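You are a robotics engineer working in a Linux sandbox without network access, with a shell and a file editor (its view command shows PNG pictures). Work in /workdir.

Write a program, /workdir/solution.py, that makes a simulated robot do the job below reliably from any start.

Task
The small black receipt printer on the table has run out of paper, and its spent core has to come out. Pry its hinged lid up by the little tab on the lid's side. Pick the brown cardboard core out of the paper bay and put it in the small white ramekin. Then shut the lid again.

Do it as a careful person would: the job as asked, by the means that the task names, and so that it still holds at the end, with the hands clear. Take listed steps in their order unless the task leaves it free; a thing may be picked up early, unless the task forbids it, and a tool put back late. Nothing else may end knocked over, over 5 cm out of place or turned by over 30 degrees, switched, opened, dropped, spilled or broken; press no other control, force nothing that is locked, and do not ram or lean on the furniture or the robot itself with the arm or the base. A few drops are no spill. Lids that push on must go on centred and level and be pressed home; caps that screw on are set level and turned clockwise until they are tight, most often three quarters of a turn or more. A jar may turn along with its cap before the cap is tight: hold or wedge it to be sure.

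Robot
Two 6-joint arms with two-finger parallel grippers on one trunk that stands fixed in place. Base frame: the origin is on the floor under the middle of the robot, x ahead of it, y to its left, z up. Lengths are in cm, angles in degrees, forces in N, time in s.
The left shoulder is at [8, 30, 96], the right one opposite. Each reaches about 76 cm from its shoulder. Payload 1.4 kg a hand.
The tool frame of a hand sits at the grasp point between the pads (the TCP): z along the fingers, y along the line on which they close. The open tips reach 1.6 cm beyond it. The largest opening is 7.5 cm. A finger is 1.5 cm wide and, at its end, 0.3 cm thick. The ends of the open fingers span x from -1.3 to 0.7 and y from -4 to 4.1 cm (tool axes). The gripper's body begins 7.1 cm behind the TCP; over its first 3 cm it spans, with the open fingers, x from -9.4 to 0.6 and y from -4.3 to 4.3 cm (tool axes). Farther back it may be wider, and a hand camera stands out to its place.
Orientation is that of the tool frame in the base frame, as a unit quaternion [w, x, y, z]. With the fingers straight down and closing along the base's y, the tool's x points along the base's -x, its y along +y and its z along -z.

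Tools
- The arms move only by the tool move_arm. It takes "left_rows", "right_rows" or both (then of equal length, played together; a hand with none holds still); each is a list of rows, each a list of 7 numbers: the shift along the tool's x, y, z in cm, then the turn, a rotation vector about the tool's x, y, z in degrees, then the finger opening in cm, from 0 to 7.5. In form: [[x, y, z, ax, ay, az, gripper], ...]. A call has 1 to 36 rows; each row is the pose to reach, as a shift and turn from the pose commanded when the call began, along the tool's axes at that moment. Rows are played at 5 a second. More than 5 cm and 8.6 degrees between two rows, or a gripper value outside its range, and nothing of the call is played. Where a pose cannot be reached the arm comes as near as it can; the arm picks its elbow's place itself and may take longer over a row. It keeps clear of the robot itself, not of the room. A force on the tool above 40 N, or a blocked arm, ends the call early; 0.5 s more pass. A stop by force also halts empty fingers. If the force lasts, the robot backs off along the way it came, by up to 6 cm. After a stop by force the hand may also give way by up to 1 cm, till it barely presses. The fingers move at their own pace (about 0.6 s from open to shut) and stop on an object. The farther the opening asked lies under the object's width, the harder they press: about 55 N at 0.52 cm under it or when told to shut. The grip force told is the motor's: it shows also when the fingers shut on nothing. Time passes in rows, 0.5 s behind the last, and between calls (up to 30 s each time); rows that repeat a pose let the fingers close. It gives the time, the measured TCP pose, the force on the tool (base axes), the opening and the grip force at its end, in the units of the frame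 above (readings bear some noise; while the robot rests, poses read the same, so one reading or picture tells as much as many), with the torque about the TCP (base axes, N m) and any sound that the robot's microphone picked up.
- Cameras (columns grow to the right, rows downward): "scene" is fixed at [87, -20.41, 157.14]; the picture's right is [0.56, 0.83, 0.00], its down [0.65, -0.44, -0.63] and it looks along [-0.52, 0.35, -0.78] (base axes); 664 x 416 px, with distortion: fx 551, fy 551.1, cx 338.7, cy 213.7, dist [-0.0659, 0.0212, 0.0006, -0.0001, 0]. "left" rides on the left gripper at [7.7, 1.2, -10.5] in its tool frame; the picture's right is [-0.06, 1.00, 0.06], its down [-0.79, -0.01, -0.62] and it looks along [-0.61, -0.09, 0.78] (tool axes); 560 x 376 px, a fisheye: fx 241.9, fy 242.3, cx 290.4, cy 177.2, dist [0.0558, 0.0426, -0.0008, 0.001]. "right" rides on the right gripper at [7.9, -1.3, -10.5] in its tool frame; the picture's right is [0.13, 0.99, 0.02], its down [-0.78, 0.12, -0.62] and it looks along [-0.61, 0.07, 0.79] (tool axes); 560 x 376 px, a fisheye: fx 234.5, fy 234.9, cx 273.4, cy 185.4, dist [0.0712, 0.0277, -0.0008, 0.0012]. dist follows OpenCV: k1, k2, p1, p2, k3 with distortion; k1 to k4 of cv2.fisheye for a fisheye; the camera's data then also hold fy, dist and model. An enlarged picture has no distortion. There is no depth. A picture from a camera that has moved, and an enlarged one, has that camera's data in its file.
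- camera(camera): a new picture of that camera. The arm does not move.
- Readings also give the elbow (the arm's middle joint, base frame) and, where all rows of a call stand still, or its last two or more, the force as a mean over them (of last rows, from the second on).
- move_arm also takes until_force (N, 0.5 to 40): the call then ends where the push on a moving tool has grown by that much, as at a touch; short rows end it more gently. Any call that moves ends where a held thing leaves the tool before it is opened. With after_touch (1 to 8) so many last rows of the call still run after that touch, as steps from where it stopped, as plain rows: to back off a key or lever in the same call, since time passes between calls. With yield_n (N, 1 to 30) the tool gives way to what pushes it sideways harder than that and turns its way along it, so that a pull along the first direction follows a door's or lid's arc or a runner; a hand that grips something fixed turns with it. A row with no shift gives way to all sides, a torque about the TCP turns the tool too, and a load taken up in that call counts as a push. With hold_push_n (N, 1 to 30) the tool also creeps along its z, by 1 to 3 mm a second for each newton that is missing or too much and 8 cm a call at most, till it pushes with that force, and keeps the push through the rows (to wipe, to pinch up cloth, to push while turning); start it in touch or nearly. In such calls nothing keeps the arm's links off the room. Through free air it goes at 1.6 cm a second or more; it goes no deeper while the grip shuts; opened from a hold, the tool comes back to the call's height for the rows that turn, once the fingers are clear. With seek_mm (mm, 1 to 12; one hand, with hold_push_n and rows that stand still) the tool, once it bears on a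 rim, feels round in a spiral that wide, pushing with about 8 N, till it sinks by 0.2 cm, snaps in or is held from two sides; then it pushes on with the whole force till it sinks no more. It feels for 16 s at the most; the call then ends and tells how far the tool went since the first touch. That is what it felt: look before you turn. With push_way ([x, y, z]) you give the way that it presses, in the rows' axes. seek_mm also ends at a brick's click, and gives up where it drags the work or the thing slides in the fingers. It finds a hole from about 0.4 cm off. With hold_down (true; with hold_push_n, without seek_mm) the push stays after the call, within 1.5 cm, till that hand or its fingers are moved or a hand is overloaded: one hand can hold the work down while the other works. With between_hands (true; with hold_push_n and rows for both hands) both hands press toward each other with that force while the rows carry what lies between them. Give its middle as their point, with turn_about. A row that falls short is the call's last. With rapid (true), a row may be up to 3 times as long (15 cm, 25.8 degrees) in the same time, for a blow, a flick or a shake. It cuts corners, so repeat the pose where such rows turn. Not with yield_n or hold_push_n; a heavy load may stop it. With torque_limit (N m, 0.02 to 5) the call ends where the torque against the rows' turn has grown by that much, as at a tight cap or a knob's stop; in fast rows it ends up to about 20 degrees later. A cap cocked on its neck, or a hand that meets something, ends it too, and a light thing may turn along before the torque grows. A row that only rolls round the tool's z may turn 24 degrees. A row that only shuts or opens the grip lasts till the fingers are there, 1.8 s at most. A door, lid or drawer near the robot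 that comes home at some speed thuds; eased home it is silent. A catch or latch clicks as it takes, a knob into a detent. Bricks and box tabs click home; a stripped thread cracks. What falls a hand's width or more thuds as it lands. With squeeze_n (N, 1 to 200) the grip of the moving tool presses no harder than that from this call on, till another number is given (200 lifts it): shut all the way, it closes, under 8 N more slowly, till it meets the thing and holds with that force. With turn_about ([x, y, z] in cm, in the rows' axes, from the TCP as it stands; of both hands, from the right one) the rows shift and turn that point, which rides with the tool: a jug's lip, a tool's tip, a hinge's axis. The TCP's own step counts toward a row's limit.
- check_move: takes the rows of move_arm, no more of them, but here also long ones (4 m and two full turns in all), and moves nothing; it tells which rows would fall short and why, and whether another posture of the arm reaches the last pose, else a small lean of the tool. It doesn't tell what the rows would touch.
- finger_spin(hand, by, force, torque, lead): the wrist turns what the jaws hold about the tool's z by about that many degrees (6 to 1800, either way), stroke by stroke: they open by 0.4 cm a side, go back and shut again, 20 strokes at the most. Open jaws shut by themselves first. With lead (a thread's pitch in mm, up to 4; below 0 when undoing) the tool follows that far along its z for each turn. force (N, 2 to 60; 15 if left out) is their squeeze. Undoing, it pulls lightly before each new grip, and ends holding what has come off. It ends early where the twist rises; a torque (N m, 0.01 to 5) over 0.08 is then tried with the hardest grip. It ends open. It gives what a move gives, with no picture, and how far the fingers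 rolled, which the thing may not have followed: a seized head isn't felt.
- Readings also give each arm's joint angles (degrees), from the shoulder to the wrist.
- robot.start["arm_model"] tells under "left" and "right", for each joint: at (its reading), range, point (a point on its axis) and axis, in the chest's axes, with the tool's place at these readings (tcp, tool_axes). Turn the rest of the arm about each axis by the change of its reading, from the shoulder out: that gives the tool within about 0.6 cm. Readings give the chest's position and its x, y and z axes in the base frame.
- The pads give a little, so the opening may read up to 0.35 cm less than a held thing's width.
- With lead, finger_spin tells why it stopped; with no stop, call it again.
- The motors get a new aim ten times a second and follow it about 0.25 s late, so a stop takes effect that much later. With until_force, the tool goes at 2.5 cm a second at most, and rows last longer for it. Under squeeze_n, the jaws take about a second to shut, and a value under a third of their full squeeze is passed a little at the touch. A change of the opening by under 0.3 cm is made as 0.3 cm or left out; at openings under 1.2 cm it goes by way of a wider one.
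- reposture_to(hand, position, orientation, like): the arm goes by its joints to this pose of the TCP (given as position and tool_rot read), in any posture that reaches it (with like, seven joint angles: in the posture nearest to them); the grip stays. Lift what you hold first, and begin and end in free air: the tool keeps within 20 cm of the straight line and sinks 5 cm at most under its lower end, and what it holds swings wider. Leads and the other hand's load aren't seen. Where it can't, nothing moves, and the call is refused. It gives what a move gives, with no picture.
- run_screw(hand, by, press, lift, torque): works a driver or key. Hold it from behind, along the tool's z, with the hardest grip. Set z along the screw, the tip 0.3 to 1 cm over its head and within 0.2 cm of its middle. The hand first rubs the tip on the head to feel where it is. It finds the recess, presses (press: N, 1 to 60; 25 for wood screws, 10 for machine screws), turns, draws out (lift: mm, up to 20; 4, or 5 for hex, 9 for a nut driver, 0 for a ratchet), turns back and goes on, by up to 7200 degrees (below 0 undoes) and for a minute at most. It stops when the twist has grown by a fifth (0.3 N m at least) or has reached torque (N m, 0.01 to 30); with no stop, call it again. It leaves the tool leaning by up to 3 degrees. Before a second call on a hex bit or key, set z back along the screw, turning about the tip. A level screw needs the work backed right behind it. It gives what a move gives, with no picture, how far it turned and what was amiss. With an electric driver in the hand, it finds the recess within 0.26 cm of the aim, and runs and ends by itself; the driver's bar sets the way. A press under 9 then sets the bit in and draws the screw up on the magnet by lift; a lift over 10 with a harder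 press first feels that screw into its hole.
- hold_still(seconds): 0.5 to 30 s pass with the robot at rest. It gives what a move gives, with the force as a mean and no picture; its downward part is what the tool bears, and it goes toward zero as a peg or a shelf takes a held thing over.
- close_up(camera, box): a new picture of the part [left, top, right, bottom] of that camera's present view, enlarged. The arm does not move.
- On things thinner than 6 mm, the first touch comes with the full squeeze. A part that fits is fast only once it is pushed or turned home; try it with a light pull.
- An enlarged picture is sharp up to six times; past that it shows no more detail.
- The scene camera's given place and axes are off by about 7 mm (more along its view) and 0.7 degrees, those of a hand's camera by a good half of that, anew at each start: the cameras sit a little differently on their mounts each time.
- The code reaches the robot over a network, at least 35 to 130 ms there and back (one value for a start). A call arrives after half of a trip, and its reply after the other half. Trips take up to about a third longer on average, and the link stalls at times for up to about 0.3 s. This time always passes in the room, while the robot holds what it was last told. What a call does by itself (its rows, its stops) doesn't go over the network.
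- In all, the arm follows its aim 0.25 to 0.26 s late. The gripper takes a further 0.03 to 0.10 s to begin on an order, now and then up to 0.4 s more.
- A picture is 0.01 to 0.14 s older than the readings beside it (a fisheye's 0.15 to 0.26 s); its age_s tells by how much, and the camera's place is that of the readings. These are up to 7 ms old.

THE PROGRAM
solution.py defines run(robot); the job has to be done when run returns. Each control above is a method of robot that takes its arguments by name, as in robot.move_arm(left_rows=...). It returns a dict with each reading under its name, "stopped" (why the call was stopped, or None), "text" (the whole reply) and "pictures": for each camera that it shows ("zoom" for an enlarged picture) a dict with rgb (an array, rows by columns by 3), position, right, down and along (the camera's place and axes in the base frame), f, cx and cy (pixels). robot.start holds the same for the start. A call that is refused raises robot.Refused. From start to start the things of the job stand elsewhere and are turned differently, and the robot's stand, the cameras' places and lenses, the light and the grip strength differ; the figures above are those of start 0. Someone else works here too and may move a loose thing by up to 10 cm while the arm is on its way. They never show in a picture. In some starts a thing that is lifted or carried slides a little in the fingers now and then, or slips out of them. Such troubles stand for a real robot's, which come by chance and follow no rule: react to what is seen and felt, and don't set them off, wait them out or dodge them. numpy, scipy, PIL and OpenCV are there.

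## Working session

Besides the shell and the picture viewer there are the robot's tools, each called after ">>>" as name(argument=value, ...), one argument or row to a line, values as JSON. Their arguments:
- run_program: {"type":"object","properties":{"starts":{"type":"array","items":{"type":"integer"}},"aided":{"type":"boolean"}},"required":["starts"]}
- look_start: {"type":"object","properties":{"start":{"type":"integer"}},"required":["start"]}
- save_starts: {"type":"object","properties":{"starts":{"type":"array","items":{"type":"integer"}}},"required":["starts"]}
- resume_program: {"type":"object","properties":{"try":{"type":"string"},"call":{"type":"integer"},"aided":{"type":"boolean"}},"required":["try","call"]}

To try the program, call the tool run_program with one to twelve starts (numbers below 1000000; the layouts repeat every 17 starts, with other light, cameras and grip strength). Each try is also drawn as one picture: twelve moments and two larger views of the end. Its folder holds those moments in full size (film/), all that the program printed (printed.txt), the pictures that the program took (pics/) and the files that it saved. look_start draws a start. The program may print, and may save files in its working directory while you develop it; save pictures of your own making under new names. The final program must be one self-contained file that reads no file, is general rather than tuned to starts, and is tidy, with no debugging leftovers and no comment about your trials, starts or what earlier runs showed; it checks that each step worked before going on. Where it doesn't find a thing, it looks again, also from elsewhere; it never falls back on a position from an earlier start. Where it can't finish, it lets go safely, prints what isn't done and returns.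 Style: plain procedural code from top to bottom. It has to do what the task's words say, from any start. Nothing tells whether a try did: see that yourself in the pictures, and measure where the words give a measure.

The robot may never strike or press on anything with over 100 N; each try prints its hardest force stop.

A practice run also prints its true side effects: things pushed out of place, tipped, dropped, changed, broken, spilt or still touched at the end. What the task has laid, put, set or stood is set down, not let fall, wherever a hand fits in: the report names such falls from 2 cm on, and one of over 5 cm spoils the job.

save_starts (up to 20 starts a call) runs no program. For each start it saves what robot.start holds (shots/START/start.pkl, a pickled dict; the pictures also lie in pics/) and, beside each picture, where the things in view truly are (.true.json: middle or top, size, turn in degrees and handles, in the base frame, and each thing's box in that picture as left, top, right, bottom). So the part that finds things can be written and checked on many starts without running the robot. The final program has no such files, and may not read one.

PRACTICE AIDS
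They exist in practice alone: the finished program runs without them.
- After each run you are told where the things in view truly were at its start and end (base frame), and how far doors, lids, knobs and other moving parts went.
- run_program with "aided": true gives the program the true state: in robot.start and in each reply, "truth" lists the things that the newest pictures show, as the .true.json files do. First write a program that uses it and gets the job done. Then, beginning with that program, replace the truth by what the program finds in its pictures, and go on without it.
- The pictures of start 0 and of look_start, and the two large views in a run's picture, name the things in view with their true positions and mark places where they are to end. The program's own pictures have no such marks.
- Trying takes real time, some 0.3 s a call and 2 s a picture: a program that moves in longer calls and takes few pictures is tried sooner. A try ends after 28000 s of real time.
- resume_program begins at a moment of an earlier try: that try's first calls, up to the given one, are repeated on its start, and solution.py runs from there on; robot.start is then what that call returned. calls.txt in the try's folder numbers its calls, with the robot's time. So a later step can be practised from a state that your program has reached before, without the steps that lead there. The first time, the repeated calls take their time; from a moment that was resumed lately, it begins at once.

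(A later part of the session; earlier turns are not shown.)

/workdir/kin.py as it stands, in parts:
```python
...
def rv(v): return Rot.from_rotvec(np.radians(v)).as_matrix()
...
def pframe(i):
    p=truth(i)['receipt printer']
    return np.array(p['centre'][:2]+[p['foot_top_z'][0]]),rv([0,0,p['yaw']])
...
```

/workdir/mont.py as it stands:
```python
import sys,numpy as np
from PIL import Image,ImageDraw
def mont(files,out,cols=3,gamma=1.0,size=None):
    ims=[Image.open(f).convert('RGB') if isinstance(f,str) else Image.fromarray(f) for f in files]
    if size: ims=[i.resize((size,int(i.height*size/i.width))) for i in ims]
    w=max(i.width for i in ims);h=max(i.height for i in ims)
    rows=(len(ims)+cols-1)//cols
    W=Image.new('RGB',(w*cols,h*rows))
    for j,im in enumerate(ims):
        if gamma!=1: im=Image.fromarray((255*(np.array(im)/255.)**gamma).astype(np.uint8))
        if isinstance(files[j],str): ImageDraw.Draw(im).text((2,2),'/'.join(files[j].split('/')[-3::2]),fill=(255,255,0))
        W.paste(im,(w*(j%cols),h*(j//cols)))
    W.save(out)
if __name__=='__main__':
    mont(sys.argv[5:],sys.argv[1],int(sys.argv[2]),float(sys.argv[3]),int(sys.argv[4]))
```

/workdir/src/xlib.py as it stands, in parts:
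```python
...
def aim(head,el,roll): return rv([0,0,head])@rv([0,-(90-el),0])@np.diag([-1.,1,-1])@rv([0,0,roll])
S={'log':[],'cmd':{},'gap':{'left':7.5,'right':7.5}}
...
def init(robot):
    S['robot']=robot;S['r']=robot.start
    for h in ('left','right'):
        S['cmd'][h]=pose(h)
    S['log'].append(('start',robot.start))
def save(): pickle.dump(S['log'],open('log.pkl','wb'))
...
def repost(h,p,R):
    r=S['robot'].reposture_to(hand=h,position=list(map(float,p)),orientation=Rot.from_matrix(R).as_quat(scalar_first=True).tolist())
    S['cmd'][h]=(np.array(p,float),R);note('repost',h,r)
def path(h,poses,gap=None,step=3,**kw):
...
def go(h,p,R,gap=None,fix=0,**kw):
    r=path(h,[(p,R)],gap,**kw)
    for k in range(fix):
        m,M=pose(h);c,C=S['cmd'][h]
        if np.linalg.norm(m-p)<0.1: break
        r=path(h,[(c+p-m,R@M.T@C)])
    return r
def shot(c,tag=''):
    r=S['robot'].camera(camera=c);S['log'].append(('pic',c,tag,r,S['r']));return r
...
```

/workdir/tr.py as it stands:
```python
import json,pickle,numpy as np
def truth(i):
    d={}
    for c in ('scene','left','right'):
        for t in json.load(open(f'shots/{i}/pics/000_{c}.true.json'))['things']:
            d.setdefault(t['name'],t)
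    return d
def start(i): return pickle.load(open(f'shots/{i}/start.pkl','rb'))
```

>>> run_program(
  starts=[31,28],
  aided=true,
)

```text
start 31: the program ran to its end; ended at 20 s after 23 calls; force stops 0; side effects: none; picture: runs/005_start31/film.png
truly, at the start (base frame, cm): receipt printer lid middle [60.1, -5.7, 86.2], turned to -0.0 degrees (shut 0.0, open 95.0); spent roll core middle [60.0, -5.7, 80.2], turned -179.0 degrees; ramekin middle [51.4, 10.2, 77.3], turned 145.0 degrees; napkin middle [37.5, 27.4, 75.3], its own corners [[43.1, 37.4, 75.3], [32.3, 37.3, 75.3], [32.2, 17.6, 75.3], [43.0, 17.6, 75.3]], 100% lying open; receipt printer feed button middle [47.7, -6.0, 82.2], slid to -0.0 (shut 0.0, open 0.2); receipt printer middle [57.0, -5.8, 81.1], turned -89.0 degrees; receipt printer plug middle [68.4, -20.5, 77.4], turned 179.0 degrees; receipt printer cord middle [65.8, -14.6, 77.0]; fork middle [70.3, -19.5, 75.5], turned 1.0 degrees; napkin middle [71.5, -19.1, 75.3], its own corners [[65.9, -29.1, 75.3], [76.7, -29.0, 75.3], [76.8, -9.3, 75.3], [66.0, -9.3, 75.2]], 100% lying open
truly, at the end (base frame, cm): receipt printer lid middle [61.3, -5.1, 89.4], turned to 33.1 degrees (shut 0.0, open 95.0); spent roll core middle [59.7, -5.3, 80.2], turned -176.0 degrees; ramekin middle [51.4, 10.2, 77.3], turned 145.0 degrees; receipt printer middle [56.8, -5.5, 81.1], turned -86.0 degrees; receipt printer feed button middle [47.5, -6.1, 82.2], slid to -0.0 (shut 0.0, open 0.2); receipt printer cord middle [66.1, -14.2, 76.9]; table lantern middle [82.4, -0.2, 81.9], turned -179.0 degrees; receipt printer plug middle [68.4, -20.3, 77.4], turned 176.0 degrees; fork middle [70.3, -19.5, 75.5], turned 1.0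 degrees; napkin middle [71.5, -19.1, 75.3], its own corners [[65.9, -29.1, 75.3], [76.7, -29.0, 75.3], [76.8, -9.3, 75.3], [66.0, -9.3, 75.2]], 100% lying open; napkin middle [37.5, 27.4, 75.3], its own corners [[43.1, 37.4, 75.3], [32.3, 37.3, 75.3], [32.2, 17.6, 75.3], [43.0, 17.6, 75.3]], 100% lying open
truly, parts that move: receipt printer lid turns from 0 (shut) to 95 (open) degrees: -0 at the start, -0 to 33.1 on the way, 33.1 at the end; receipt printer feed button slides from 0 (shut) to 2 (open) mm: -0 at the start, -0 to -0 on the way, -0 at the end
-0.01] [16.6, 50.3, 0.0, 110.9, -66.8, 58.3, 90.0] []
move left 12.8 err [-0.12  0.39 -3.13] [1.62 4.68 0.68] F [5.0, -1.8, -7.8] gap 7.5 None None 0.1 ([57.0, -5.8, 81.2], -89.0, 0)
    [-7.01 -0.94 11.18] [-0.1, -0.06, -0.07] [16.7, 49.3, 0.0, 111.0, -64.5, 58.5, 89.9] []
move left 13.6 err [-0.21  0.47 -3.89] [2.29 5.45 1.07] F [6.1, -1.6, -7.9] gap 7.5 None None 0.1 ([57.0, -5.8, 81.1], -88.0, 0)
    [-7.14 -1.07 11.2 ] [-0.08, -0.04, -0.07] [16.7, 48.3, 0.0, 111.6, -63.0, 59.0, 89.6] []
move left 14.4 err [-0.17  0.47 -4.64] [2.76 6.75 1.17] F [6.1, -2.4, -9.8] gap 7.5 None None 0.1 ([56.9, -5.8, 81.2], -88.0, 0)
    [-7.17 -1.12 11.23] [-0.12, -0.11, -0.1] [16.8, 47.3, 0.0, 111.6, -60.7, 59.2, 89.4] []
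move left 15.2 err [-0.19  0.51 -5.36] [3.41 7.78 1.45] F [7.4, -3.7, -10.9] gap 7.5 None None 0.1 ([56.9, -5.8, 81.2], -88.0, 0)
    [-7.26 -1.2  11.29] [-0.13, -0.13, -0.05] [16.8, 46.3, 0.0, 111.7, -58.4, 59.6, 89.1] []
move left 16.0 err [-0.22  0.49 -6.13] [4.04 8.88 1.66] F [7.3, -2.0, -11.7] gap 7.5 None None 0.1 ([56.9, -5.7, 81.1], -88.0, 0)
    [-7.29 -1.31 11.3 ] [-0.05, -0.06, -0.07] [16.9, 45.5, 0.0, 111.7, -56.1, 59.9, 88.9] []
move left 16.8 err [-0.42  0.55 -6.8 ] [ 4.4  10.24  1.56] F [8.0, -3.2, -12.8] gap 7.5 None None 0.2 ([56.7, -5.5, 81.2], -87.0, 0)
    [-7.38 -1.6  11.41] [-0.09, -0.08, 0.01] [16.9, 44.3, 0.0, 112.1, -54.0, 59.9, 88.9] []
move left 17.6 err [ 0.01  0.48 -2.73] [2.13 4.26 1.63] F [0.1, 0.6, -4.1] gap 7.5 None None 30.4 ([56.7, -5.5, 81.2], -86.0, 0)
    [-7.14 -0.76 16.38] [0.12, 0.07, 0.06] [16.8, 40.0, 0.0, 111.9, -56.1, 59.7, 89.3] []
clock: 19.3
left_position: [55.35, 2.35, 95.56]
left_tool_rot: [0.237, -0.28, 0.679, -0.636]
left_force: [-1.4, 1.4, -2.1]
left_mean force: [-1.37, 1.33, -1.81]
left_torque: [0.12, 0.08, -0.03]
left_finger_gap: 7.5
left_finger_force: 0.0
left_joint angles: [16.8, 40.0, 0.0, 111.9, -56.6, 59.7, 89.3]
left_elbow: [24.2, 24.49, 116.21]
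right_position: [39.62, -29.78, 88.42]
right_tool_rot: [-0.002, -0.005, 1.0, 0.0]
right_force: [0.0, 0.6, 0.1]
right_mean force: [0.13, -0.35, 0.12]
right_torque: [-0.03, -0.01, 0.01]
right_finger_gap: 7.5
right_finger_force: 0.1
right_joint angles: [0.4, 26.8, 0.0, 93.4, 60.0, 90.0, -0.3]
right_elbow: [19.88, -29.9, 119.6]
chest position: [-0.0, -0.02, 96.01]
chest axes: [[1.0, 0.0, 0.0], [0.0, 1.0, 0.0], [0.0, 0.0, 1.0]]
move left 20.3 err [ 0.28 -0.03 -0.44] [0.58 0.3  0.45] F [4.5, -0.7, -2.0] gap 7.5 None None 33.1 ([56.8, -5.5, 81.1], -86.0, 0)

start 28: the program ran to its end; ended at 22 s after 24 calls; force stops 0; side effects: none; picture: runs/005_start28/film.png
truly, at the start (base frame, cm): receipt printer lid middle [64.1, 1.3, 86.5], turned to -0.0 degrees (shut 0.0, open 95.0); ramekin middle [48.2, 8.0, 77.5], turned -53.0 degrees; napkin middle [25.5, 11.9, 75.6], its own corners [[23.3, 23.2, 75.6], [15.1, 16.2, 75.6], [27.7, 1.0, 75.6], [36.0, 8.1, 75.6]], 100% lying open; receipt printer feed button middle [54.9, -7.0, 82.5], slid to -0.0 (shut 0.0, open 0.2); napkin middle [66.7, 43.8, 75.6], its own corners [[64.5, 55.1, 75.6], [56.3, 48.1, 75.6], [68.9, 32.9, 75.6], [77.2, 40.0, 75.6]], 100% lying open; receipt printer middle [61.8, -0.8, 81.4], turned -49.0 degrees; fork middle [67.7, 45.2, 75.8], turned -136.0 degrees; table lantern middle [77.5, 19.9, 82.2], turned -138.0 degrees
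truly, at the end (base frame, cm): receipt printer lid middle [64.1, 1.3, 86.5], turned to -0.0 degrees (shut 0.0, open 95.0); ramekin middle [48.2, 8.0, 77.5], turned -53.0 degrees; receipt printer feed button middle [54.9, -7.0, 82.5], slid to -0.0 (shut 0.0, open 0.2); receipt printer middle [61.8, -0.8, 81.4], turned -49.0 degrees; receipt printer cord middle [74.2, -1.8, 77.3]; table lantern middle [77.5, 19.9, 82.2], turned -138.0 degrees; napkin middle [25.5, 11.9, 75.6], its own corners [[23.3, 23.2, 75.6], [15.1, 16.2, 75.6], [27.7, 1.0, 75.6], [36.0, 8.1, 75.6]], 100% lying open; receipt printer plug middle [79.9, -4.7, 77.7], turned -141.0 degrees; fork middle [80.8, -2.6, 75.8], turned 42.0 degrees; napkin middle [81.4, -1.6, 75.6], its own corners [[83.6, -12.9, 75.6], [91.8, -5.8, 75.6], [79.2, 9.3, 75.6], [70.9, 2.3, 75.5]], 100% lying open
truly, parts that move: receipt printer lid turns from 0 (shut) to 95 (open) degrees: -0 at the start, -0 to -0 on the way, -0 at the end; receipt printer feed button slides from 0 (shut) to 2 (open) mm: -0 at the start, -0 to -0 on the way, -0 at the end
4.0, -77.1, 110.1, 89.9] []
move left 14.6 err [ 0.07 -0.1  -0.14] [-0.11  0.87  0.09] F [1.9, -2.0, -2.7] gap 7.5 None None -0.0 ([61.8, -0.8, 81.4], -49.0, 0)
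    [-6.39 -0.29 15.94] [-0.06, -0.08, 0.03] [29.1, 39.9, 0.0, 124.0, -75.7, 110.1, 89.9] []
move left 15.4 err [ 0.11 -0.13 -0.14] [-0.1   0.99  0.08] F [2.0, -1.8, -4.2] gap 7.5 None None -0.0 ([61.8, -0.8, 81.4], -49.0, 0)
    [-6.35 -0.29 16.74] [-0.09, -0.12, 0.0] [29.1, 38.3, 0.0, 124.0, -74.1, 110.1, 89.9] []
move left 16.3 err [ 0.11 -0.13 -0.17] [-0.1   0.99  0.08] F [2.4, -1.9, -3.1] gap 7.5 None None -0.0 ([61.8, -0.8, 81.4], -49.0, 0)
    [-6.35 -0.29 17.51] [-0.02, -0.06, 0.02] [29.1, 36.8, 0.0, 124.0, -72.5, 110.1, 89.9] []
move left 17.1 err [ 0.12 -0.12 -0.2 ] [-0.04  1.04  0.03] F [2.0, -1.8, -2.9] gap 7.5 None None -0.0 ([61.8, -0.8, 81.4], -49.0, 0)
    [-6.35 -0.28 18.27] [-0.1, -0.08, 0.03] [29.1, 35.2, 0.0, 124.0, -70.9, 110.0, 89.9] []
move left 17.9 err [ 0.1  -0.05 -0.14] [-0.04  1.04  0.03] F [1.2, -1.3, -2.6] gap 7.5 None None -0.0 ([61.8, -0.8, 81.4], -49.0, 0)
    [-6.42 -0.25 19.13] [-0.09, -0.07, 0.02] [29.1, 33.5, 0.0, 124.0, -69.1, 110.0, 89.9] []
move left 18.7 err [ 0.08  0.   -0.46] [0.17 1.42 0.08] F [-0.1, -1.1, -1.8] gap 7.5 None None -0.0 ([61.8, -0.8, 81.4], -49.0, 0)
    [-6.5  -0.24 19.6 ] [-0.07, -0.09, 0.03] [29.0, 32.2, 0.0, 124.0, -67.3, 110.0, 89.9] []
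move left 19.5 err [ 0.06  0.03 -0.61] [0.35 1.58 0.03] F [-0.3, -0.3, -2.2] gap 7.5 None None -0.0 ([61.8, -0.8, 81.4], -49.0, 0)
    [-6.55 -0.23 20.25] [-0.09, -0.07, 0.05] [29.0, 30.8, 0.0, 123.9, -65.7, 110.0, 89.9] []
clock: 21.3
left_position: [55.69, 4.26, 99.46]
left_tool_rot: [-0.462, 0.456, -0.533, 0.543]
left_force: [-1.0, -0.1, -3.4]
left_mean force: [-0.71, -0.15, -2.47]
left_torque: [-0.09, -0.07, 0.02]
left_finger_gap: 7.5
left_finger_force: 0.1
left_joint angles: [29.0, 30.9, 0.0, 123.9, -65.7, 110.0, 89.9]
left_elbow: [19.6, 22.5, 118.69]
right_position: [39.81, -30.02, 88.42]
right_tool_rot: [0.002, 0.0, 1.0, 0.006]
right_force: [-0.5, -0.2, 0.0]
right_mean force: [-0.01, -0.07, 0.13]
right_torque: [-0.02, 0.01, 0.0]
right_finger_gap: 7.5
right_finger_force: 0.1
right_joint angles: [-0.3, 26.8, 0.0, 93.3, 59.7, 89.3, -0.3]
right_elbow: [19.9, -30.11, 119.61]
chest position: [-0.01, 0.0, 95.99]
chest axes: [[1.0, 0.0, 0.0], [0.0, 1.0, 0.0], [0.0, 0.0, 1.0]]
move left 22.3 err [ 0.22 -0.16 -0.22] [0.42 1.75 0.2 ] F [3.6, -3.4, -2.5] gap 7.5 None None -0.0 ([61.8, -0.8, 81.4], -49.0, 0)
```

```bash
cd /workdir && python3 mont.py v/a.png 3 0.7 0 runs/005_start{31,28}/pics/*zoom.png; head -22 runs/005_start28/printed.txt | cut -c1-120
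```

```text
repost left 1.0 err [ 0.2  -0.03  0.13] [ 0.14 -0.74 -0.21] F [-5.0, -1.6, -2.5] gap 7.5 None None -0.0 ([61.8, -0.8, 81
move left 4.4 err [0.04 0.18 0.48] [-0.1  -0.18 -0.41] F [-2.4, 3.4, 0.7] gap 7.5 None None -0.0 ([61.8, -0.8, 81.4], -4
move left 6.0 err [-0.45  0.07 -1.99] [2.84 6.16 0.21] F [-1.3, -1.0, 5.3] gap 7.5 None None -0.0 ([61.8, -0.8, 81.4], -
move left 7.0 err [-0.32 -0.02  0.78] [-0.4   0.72  0.17] F [-4.8, 1.2, 3.8] gap 7.5 None None -0.0 ([61.8, -0.8, 81.4],
move left 7.8 err [-0.32 -0.04 -0.23] [0.66 2.48 0.12] F [-3.2, 1.3, 5.8] gap 7.5 None None -0.0 ([61.8, -0.8, 81.4], -4
move left 8.7 err [-0.31 -0.01 -1.28] [1.6  4.24 0.16] F [0.1, -0.7, 0.7] gap 7.5 None None -0.0 ([61.8, -0.8, 81.4], -4
move left 9.6 err [-0.23 -0.01 -1.53] [1.32 3.69 0.04] F [1.8, -1.2, -3.9] gap 7.5 None None -0.0 ([61.8, -0.8, 81.4], -
    [-6.85 -0.54  9.66] [0.11, 0.26, -0.01] [29.2, 49.6, 0.0, 123.1, -81.3, 110.2, 90.0] []
move left 10.6 err [-0.12 -0.17 -0.58] [0.39 2.04 0.03] F [1.4, -0.3, -0.2] gap 7.5 None None -0.0 ([61.8, -0.8, 81.4], 
    [-6.54 -0.52 11.46] [-0.01, 0.08, -0.01] [29.3, 47.7, 0.0, 123.2, -81.3, 110.2, 90.0] []
move left 11.4 err [-0.06 -0.15 -0.18] [0.09 1.14 0.03] F [2.1, -1.7, -3.5] gap 7.5 None None -0.0 ([61.8, -0.8, 81.4], 
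    [-6.46 -0.43 12.69] [-0.03, -0.03, 0.02] [29.2, 46.2, 0.0, 123.4, -81.1, 110.2, 89.9] []
move left 12.2 err [ 0.   -0.19 -0.11] [-0.1   0.99 -0.03] F [3.6, -2.8, -5.6] gap 7.5 None None -0.0 ([61.8, -0.8, 81.4
    [-6.37 -0.41 13.57] [-0.09, -0.07, 0.01] [29.3, 44.7, 0.0, 123.5, -79.8, 110.2, 89.9] []
move left 13.0 err [ 0.02 -0.11 -0.12] [-0.11  0.87  0.09] F [3.1, -1.6, -3.5] gap 7.5 None None -0.0 ([61.8, -0.8, 81.4
    [-6.42 -0.34 14.36] [-0.09, -0.06, 0.0] [29.2, 43.1, 0.0, 123.8, -78.6, 110.1, 89.9] []
move left 13.8 err [ 0.02 -0.08 -0.07] [-0.11  0.87  0.09] F [2.0, -1.5, -3.2] gap 7.5 None None -0.0 ([61.8, -0.8, 81.4
    [-6.44 -0.32 15.21] [-0.07, -0.06, 0.04] [29.1, 41.3, 0.0, 124.0, -77.1, 110.1, 89.9] []
move left 14.6 err [ 0.07 -0.1  -0.14] [-0.11  0.87  0.09] F [1.9, -2.0, -2.7] gap 7.5 None None -0.0 ([61.8, -0.8, 81.4
    [-6.39 -0.29 15.94] [-0.06, -0.08, 0.03] [29.1, 39.9, 0.0, 124.0, -75.7, 110.1, 89.9] []
move left 15.4 err [ 0.11 -0.13 -0.14] [-0.1   0.99  0.08] F [2.0, -1.8, -4.2] gap 7.5 None None -0.0 ([61.8, -0.8, 81.4
    [-6.35 -0.29 16.74] [-0.09, -0.12, 0.0] [29.1, 38.3, 0.0, 124.0, -74.1, 110.1, 89.9] []
```

View /workdir/v/a.png

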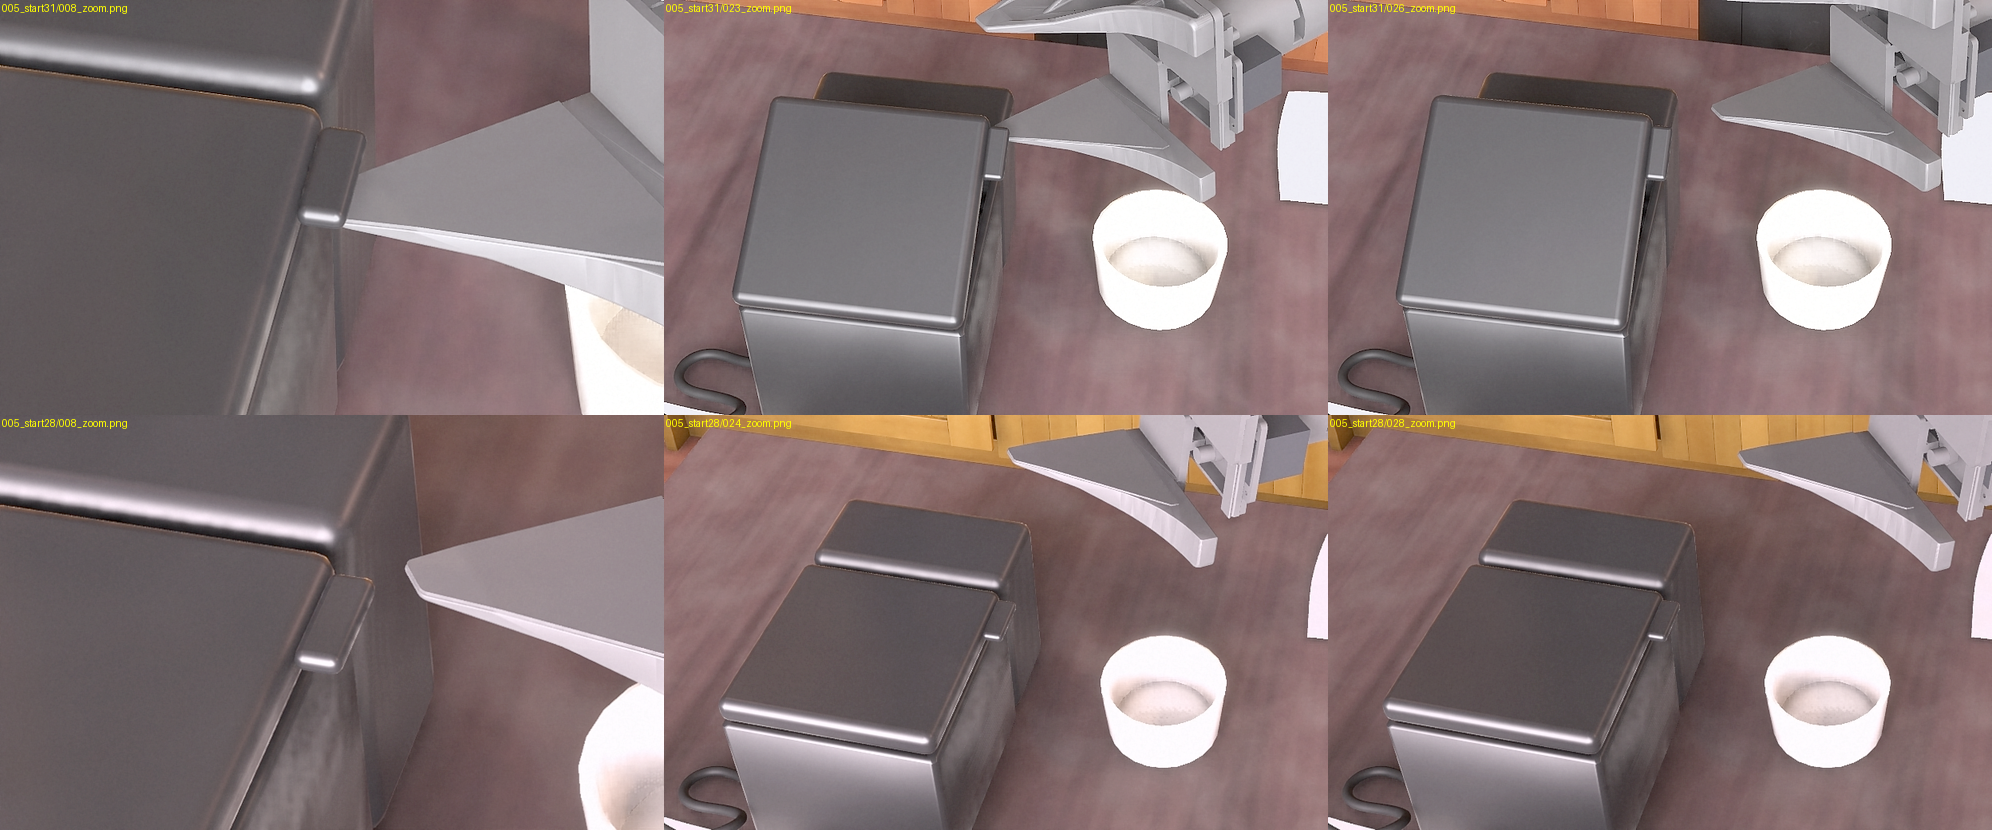

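```bash
cd /workdir && cat > cam.py <<'E'
import numpy as np
def axes(p): return np.array([p['right'],p['down'],p['along']])
def lens(p,c):
    x,y,z=c[...,0],c[...,1],c[...,2]
    m=p.get('model')
    if m=='fisheye':
        r=np.hypot(x,y)+1e-9;t=np.arctan2(r,z);k=p['dist'];t2=t*t
        s=t*(1+t2*(k[0]+t2*(k[1]+t2*(k[2]+t2*k[3]))))/r
        a,b=x*s,y*s
    else:
        a,b=x/z,y/z
        if m=='radial':
            k1,k2,p1,p2,k3=p['dist'];r2=a*a+b*b;s=1+r2*(k1+r2*(k2+r2*k3))
            a,b=a*s+2*p1*a*b+p2*(r2+2*a*a),b*s+p1*(r2+2*b*b)+2*p2*a*b
    return np.stack([p['cx']+p['f']*a,p['cy']+p.get('fy',p['f'])*b],-1)
def proj(p,P): return lens(p,(np.asarray(P,float)-p['position'])@axes(p).T)
def rays_cam(p,uv):
    uv=np.asarray(uv,float)
    a=(uv[...,0]-p['cx'])/p['f'];b=(uv[...,1]-p['cy'])/p.get('fy',p['f'])
    if p.get('model')=='fisheye':
        d=np.hypot(a,b)+1e-9;k=p['dist'];T=np.linspace(0,1.7,2000);t2=T*T
        t=np.interp(d,T*(1+t2*(k[0]+t2*(k[1]+t2*(k[2]+t2*k[3])))),T)
        return np.stack([a/d*np.sin(t),b/d*np.sin(t),np.cos(t)],-1)
    c=np.stack([a,b,np.ones_like(a)],-1)
    for i in range(6): c[...,:2]-=(lens(p,c)-uv)/p['f']
    return c/np.linalg.norm(c,axis=-1,keepdims=True)
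E
cat > an1.py <<'E'
from kin import *
from cam import *
import itertools
from scipy.optimize import least_squares
np.set_printoptions(precision=2,suppress=True,linewidth=200)
def pts(t):
    if 'size' not in t: return None
    s=np.array(t['size'])/2
    if t['name'] in('ramekin','table lantern'):
        a=np.linspace(0,6.28,24);P=np.array([[s[0]*np.cos(x),s[0]*np.sin(x),z] for x in a for z in (-s[2],s[2])])
    else: P=np.array(list(itertools.product(*[(-x,x) for x in s])))
    return P@rv([0,0,t['yaw']]).T+t['centre']
for i in (0,1,2,28):
  s=start(i)
  for c in ('scene','left','right'):
    p=s['pictures'][c]
    T=[t for t in json.load(open(f'shots/{i}/pics/000_{c}.true.json'))['things'] if 'box' in t and 'size' in t]
    for t in T:
        uv=proj(p,pts(t));print(i,c,t['name'],np.r_[uv.min(0),uv.max(0)]-t['box'])
E
python3 an1.py; python3 mont.py v/a.png 4 0.8 0 shots/{0,1,2,3,4,5,28,31}/pics/000_{left,right}.png
```

```text
0 scene ramekin [-0.66  1.9  -0.38  3.83]
0 scene receipt printer [-2.   -2.08 18.1  11.76]
0 scene fork [-3.18  3.3  -1.77  4.44]
0 scene table lantern [-0.71  1.8  -1.81  2.36]
0 left ramekin [ 8.55 -0.31  5.62 -3.42]
0 left receipt printer [12.97 -6.7  28.7  12.6 ]
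0 left fork [ -0.28 -40.41  76.16   2.63]
0 left table lantern [-4.3  -5.29  3.44 46.57]
0 right ramekin [-2.41 10.04 -2.9   6.81]
0 right receipt printer [-17.07   6.12  -5.87  28.95]
0 right fork [-3.29  9.43 -2.06 10.67]
0 right table lantern [ -9.55 -17.14  -8.2    5.69]
1 scene ramekin [-3.06  2.83 -1.71  6.04]
1 scene receipt printer [-7.1  -1.78  0.01  4.35]
1 scene receipt printer plug [-6.85 -1.52 -1.1   7.02]
1 scene fork [-9.2  -2.71 -4.17  5.89]
1 left spent roll core [ -8.4  -24.06  18.4    6.05]
1 left ramekin [-1.92  6.08 11.26 13.97]
1 left receipt printer [-6.16  0.93 -6.45 11.58]
1 right receipt printer [-18.72   1.56   3.1   54.77]
1 right receipt printer plug [-0.46 -3.57 -8.05  0.52]
1 right fork [ 0.14 -2.32  9.94  1.33]
2 scene ramekin [-2.43 -7.67 -1.31 -4.94]
2 scene receipt printer [-5.43 -9.37 -2.34 -5.77]
2 scene receipt printer plug [-5.45 -6.6  -4.28  1.  ]
2 scene fork [-5.1  -7.62 -0.5  10.86]
2 left spent roll core [  7.49 -30.5   36.32  -2.02]
2 left ramekin [ 8.44 -5.41  9.22 -5.46]
2 left receipt printer [ 9.79 -3.22  5.02 -1.79]
2 right ramekin [-5.4   3.5  -5.59  1.36]
2 right receipt printer [-4.9  -1.31 -1.66 32.73]
2 right receipt printer plug [-10.6    0.97 -11.3   13.35]
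2 right fork [-6.94  3.08  0.24  6.43]
28 scene ramekin [-1.27 -1.23 -1.83  0.14]
28 scene receipt printer [-3.38 -5.21  1.94 -2.15]
28 left ramekin [-1.16 12.67  0.77 13.44]
28 left receipt printer [-2.8  11.72 16.06 25.23]
28 left fork [ 0.49  9.65  0.65 18.17]
28 left table lantern [ 2.07 19.45  1.78 34.62]
28 right ramekin [-19.35   1.92 -20.81  -1.27]
28 right receipt printer [-19.61  -0.09 -26.61   9.45]
28 right fork [-23.92   0.16 -25.91  -0.99]
28 right table lantern [-29.29 -28.45 -32.86 -12.91]
```

View /workdir/v/a.png

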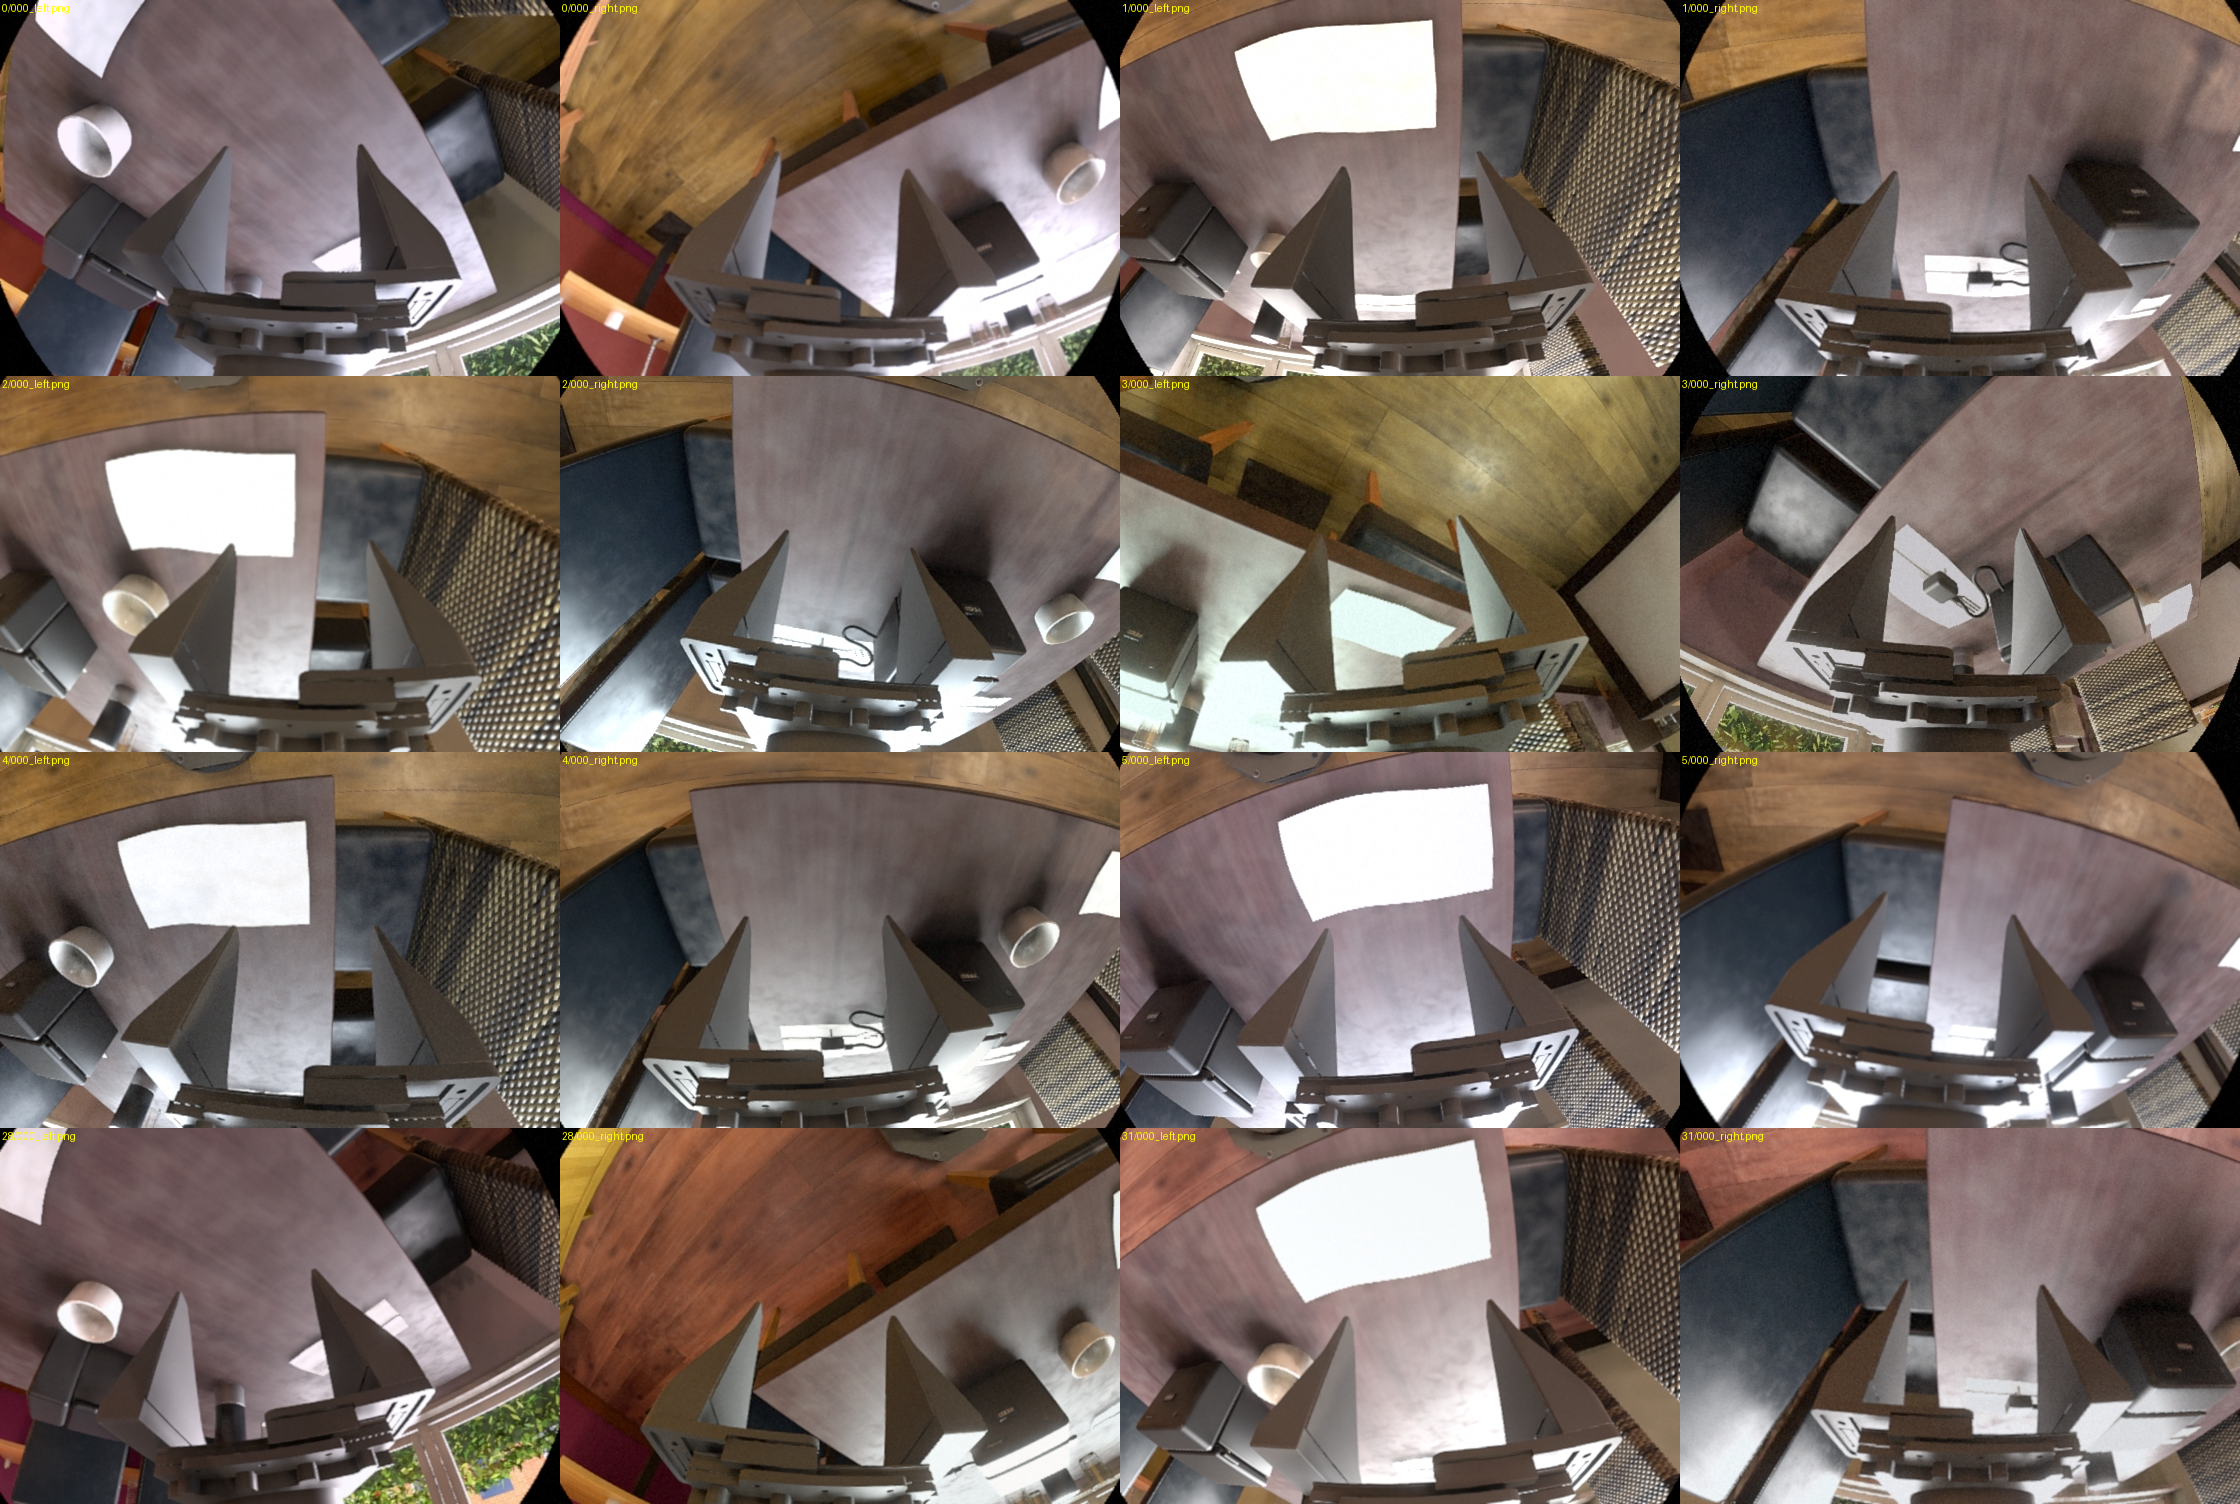

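```bash
cd /workdir && cat > an2.py <<'E'
from kin import *
from cam import *
from mont import mont
import cv2,itertools,sys
def box(im,p,o,R,lo,hi,col):
    V=np.array(list(itertools.product(*zip(lo,hi))))
    for a,b in itertools.combinations(V,2):
        if (a!=b).sum()==1:
            uv=proj(p,np.linspace(a,b,10)@R.T+o);cv2.polylines(im,[np.int32(uv*16)],False,col,1,cv2.LINE_AA,4)
def pose(h,r): return np.array(r[h+'_position']),Rot.from_quat(r[h+'_tool_rot'],scalar_first=True).as_matrix()
if __name__=='__main__':
  out=[]
  for d in sys.argv[1:]:
    L=pickle.load(open(f'runs/{d}/log.pkl','rb'));i=int(d.split('start')[1])
    o,Rp=pframe(i%17)
    for e in L:
        if e[0]=='pic':
            p=e[3]['pictures'][e[1]];im=(255*(p['rgb']/255.)**.7).astype(np.uint8)
            box(im,p,o,Rp,(-6.25,-9,0),(6.25,9,11.7),(0,255,0));box(im,p,o,Rp,(-7.4,-2,11.05),(-6.2,1,11.55),(0,255,0))
            t,R=pose('left',e[4])
            box(im,p,t,R,(-1.3,-3.75,-7.1),(.7,3.75,1.6),(255,0,0));box(im,p,t,R,(-9.4,-4.3,-10.1),(.6,4.3,-7.1),(255,0,0))
            out.append(im)
  mont(out,'v/a.png')
E
python3 an2.py 005_start31 005_start28
```

```text
(no output)
```

View /workdir/v/a.png

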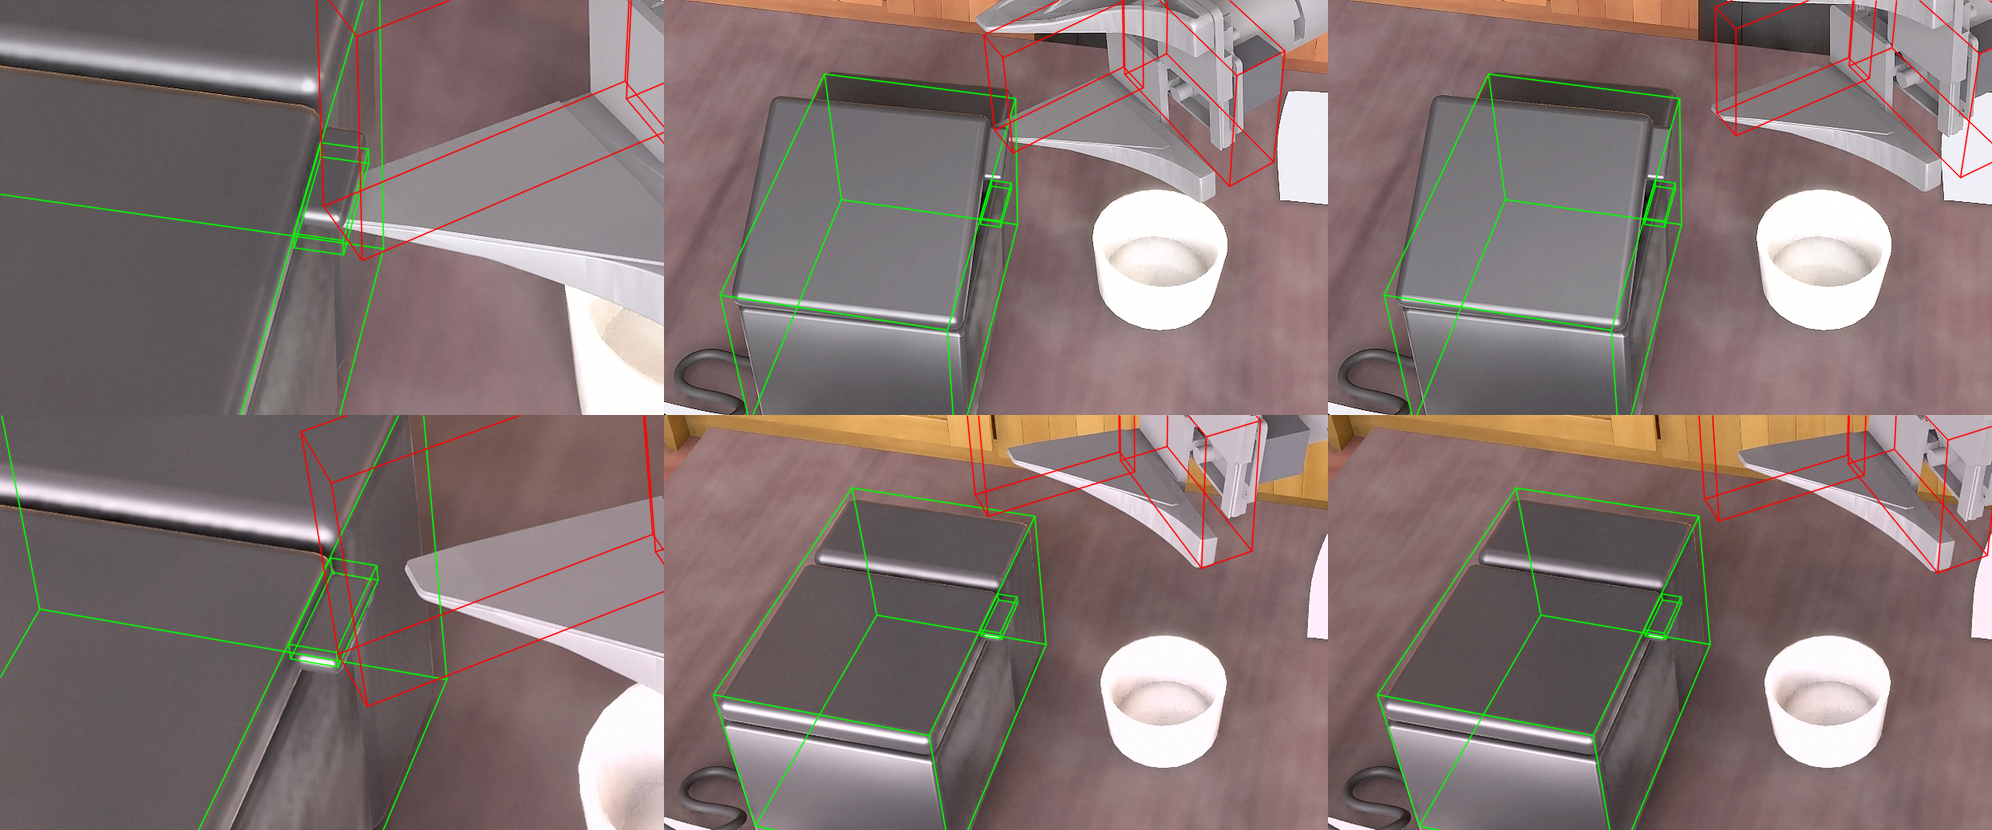

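```bash
cd /workdir && cat > src/x2.py <<'E'
def run(robot):
    init(robot)
    try: main(robot)
    finally: save()
def main(robot):
    global note
    def note(tag,h,r):
        S['r']=r;S['log'].append((tag,h,S['cmd'][h],r))
        if r['stopped']: print(r['stopped'])
    repost('left',[40,30,100],aim(0,75,0))
    repost('right',[40,-30,100],aim(0,75,0))
    P=[((42,20,98),-15,85,0),((44,8,100),-30,80,0),((44,8,100),-30,80,-45),((46,10,100),-30,70,-90),((52,8,100),-45,50,-90),((55,6,100),-50,25,-90),((52,12,100),-40,5,-90),((50,14,106),-10,5,-90),((56,14,100),-10,30,-80),((56,14,100),-10,45,-40),((54,2,104),-40,50,0),((50,4,104),-55,60,10),((40,10,104),-30,70,40),((34,20,96),-15,85,20)]
    for h,s in (('left',1),('right',-1)):
        for p,a,e,r in P:
            p=[p[0],s*p[1],p[2]];R=aim(s*a,e,s*r)
            path(h,[(p,R)]*4);shot(h)
        go(h,[40,30*s,100],aim(0,75,0))
E
cat src/xlib.py src/x2.py > solution.py
```

```text
(no output)
```

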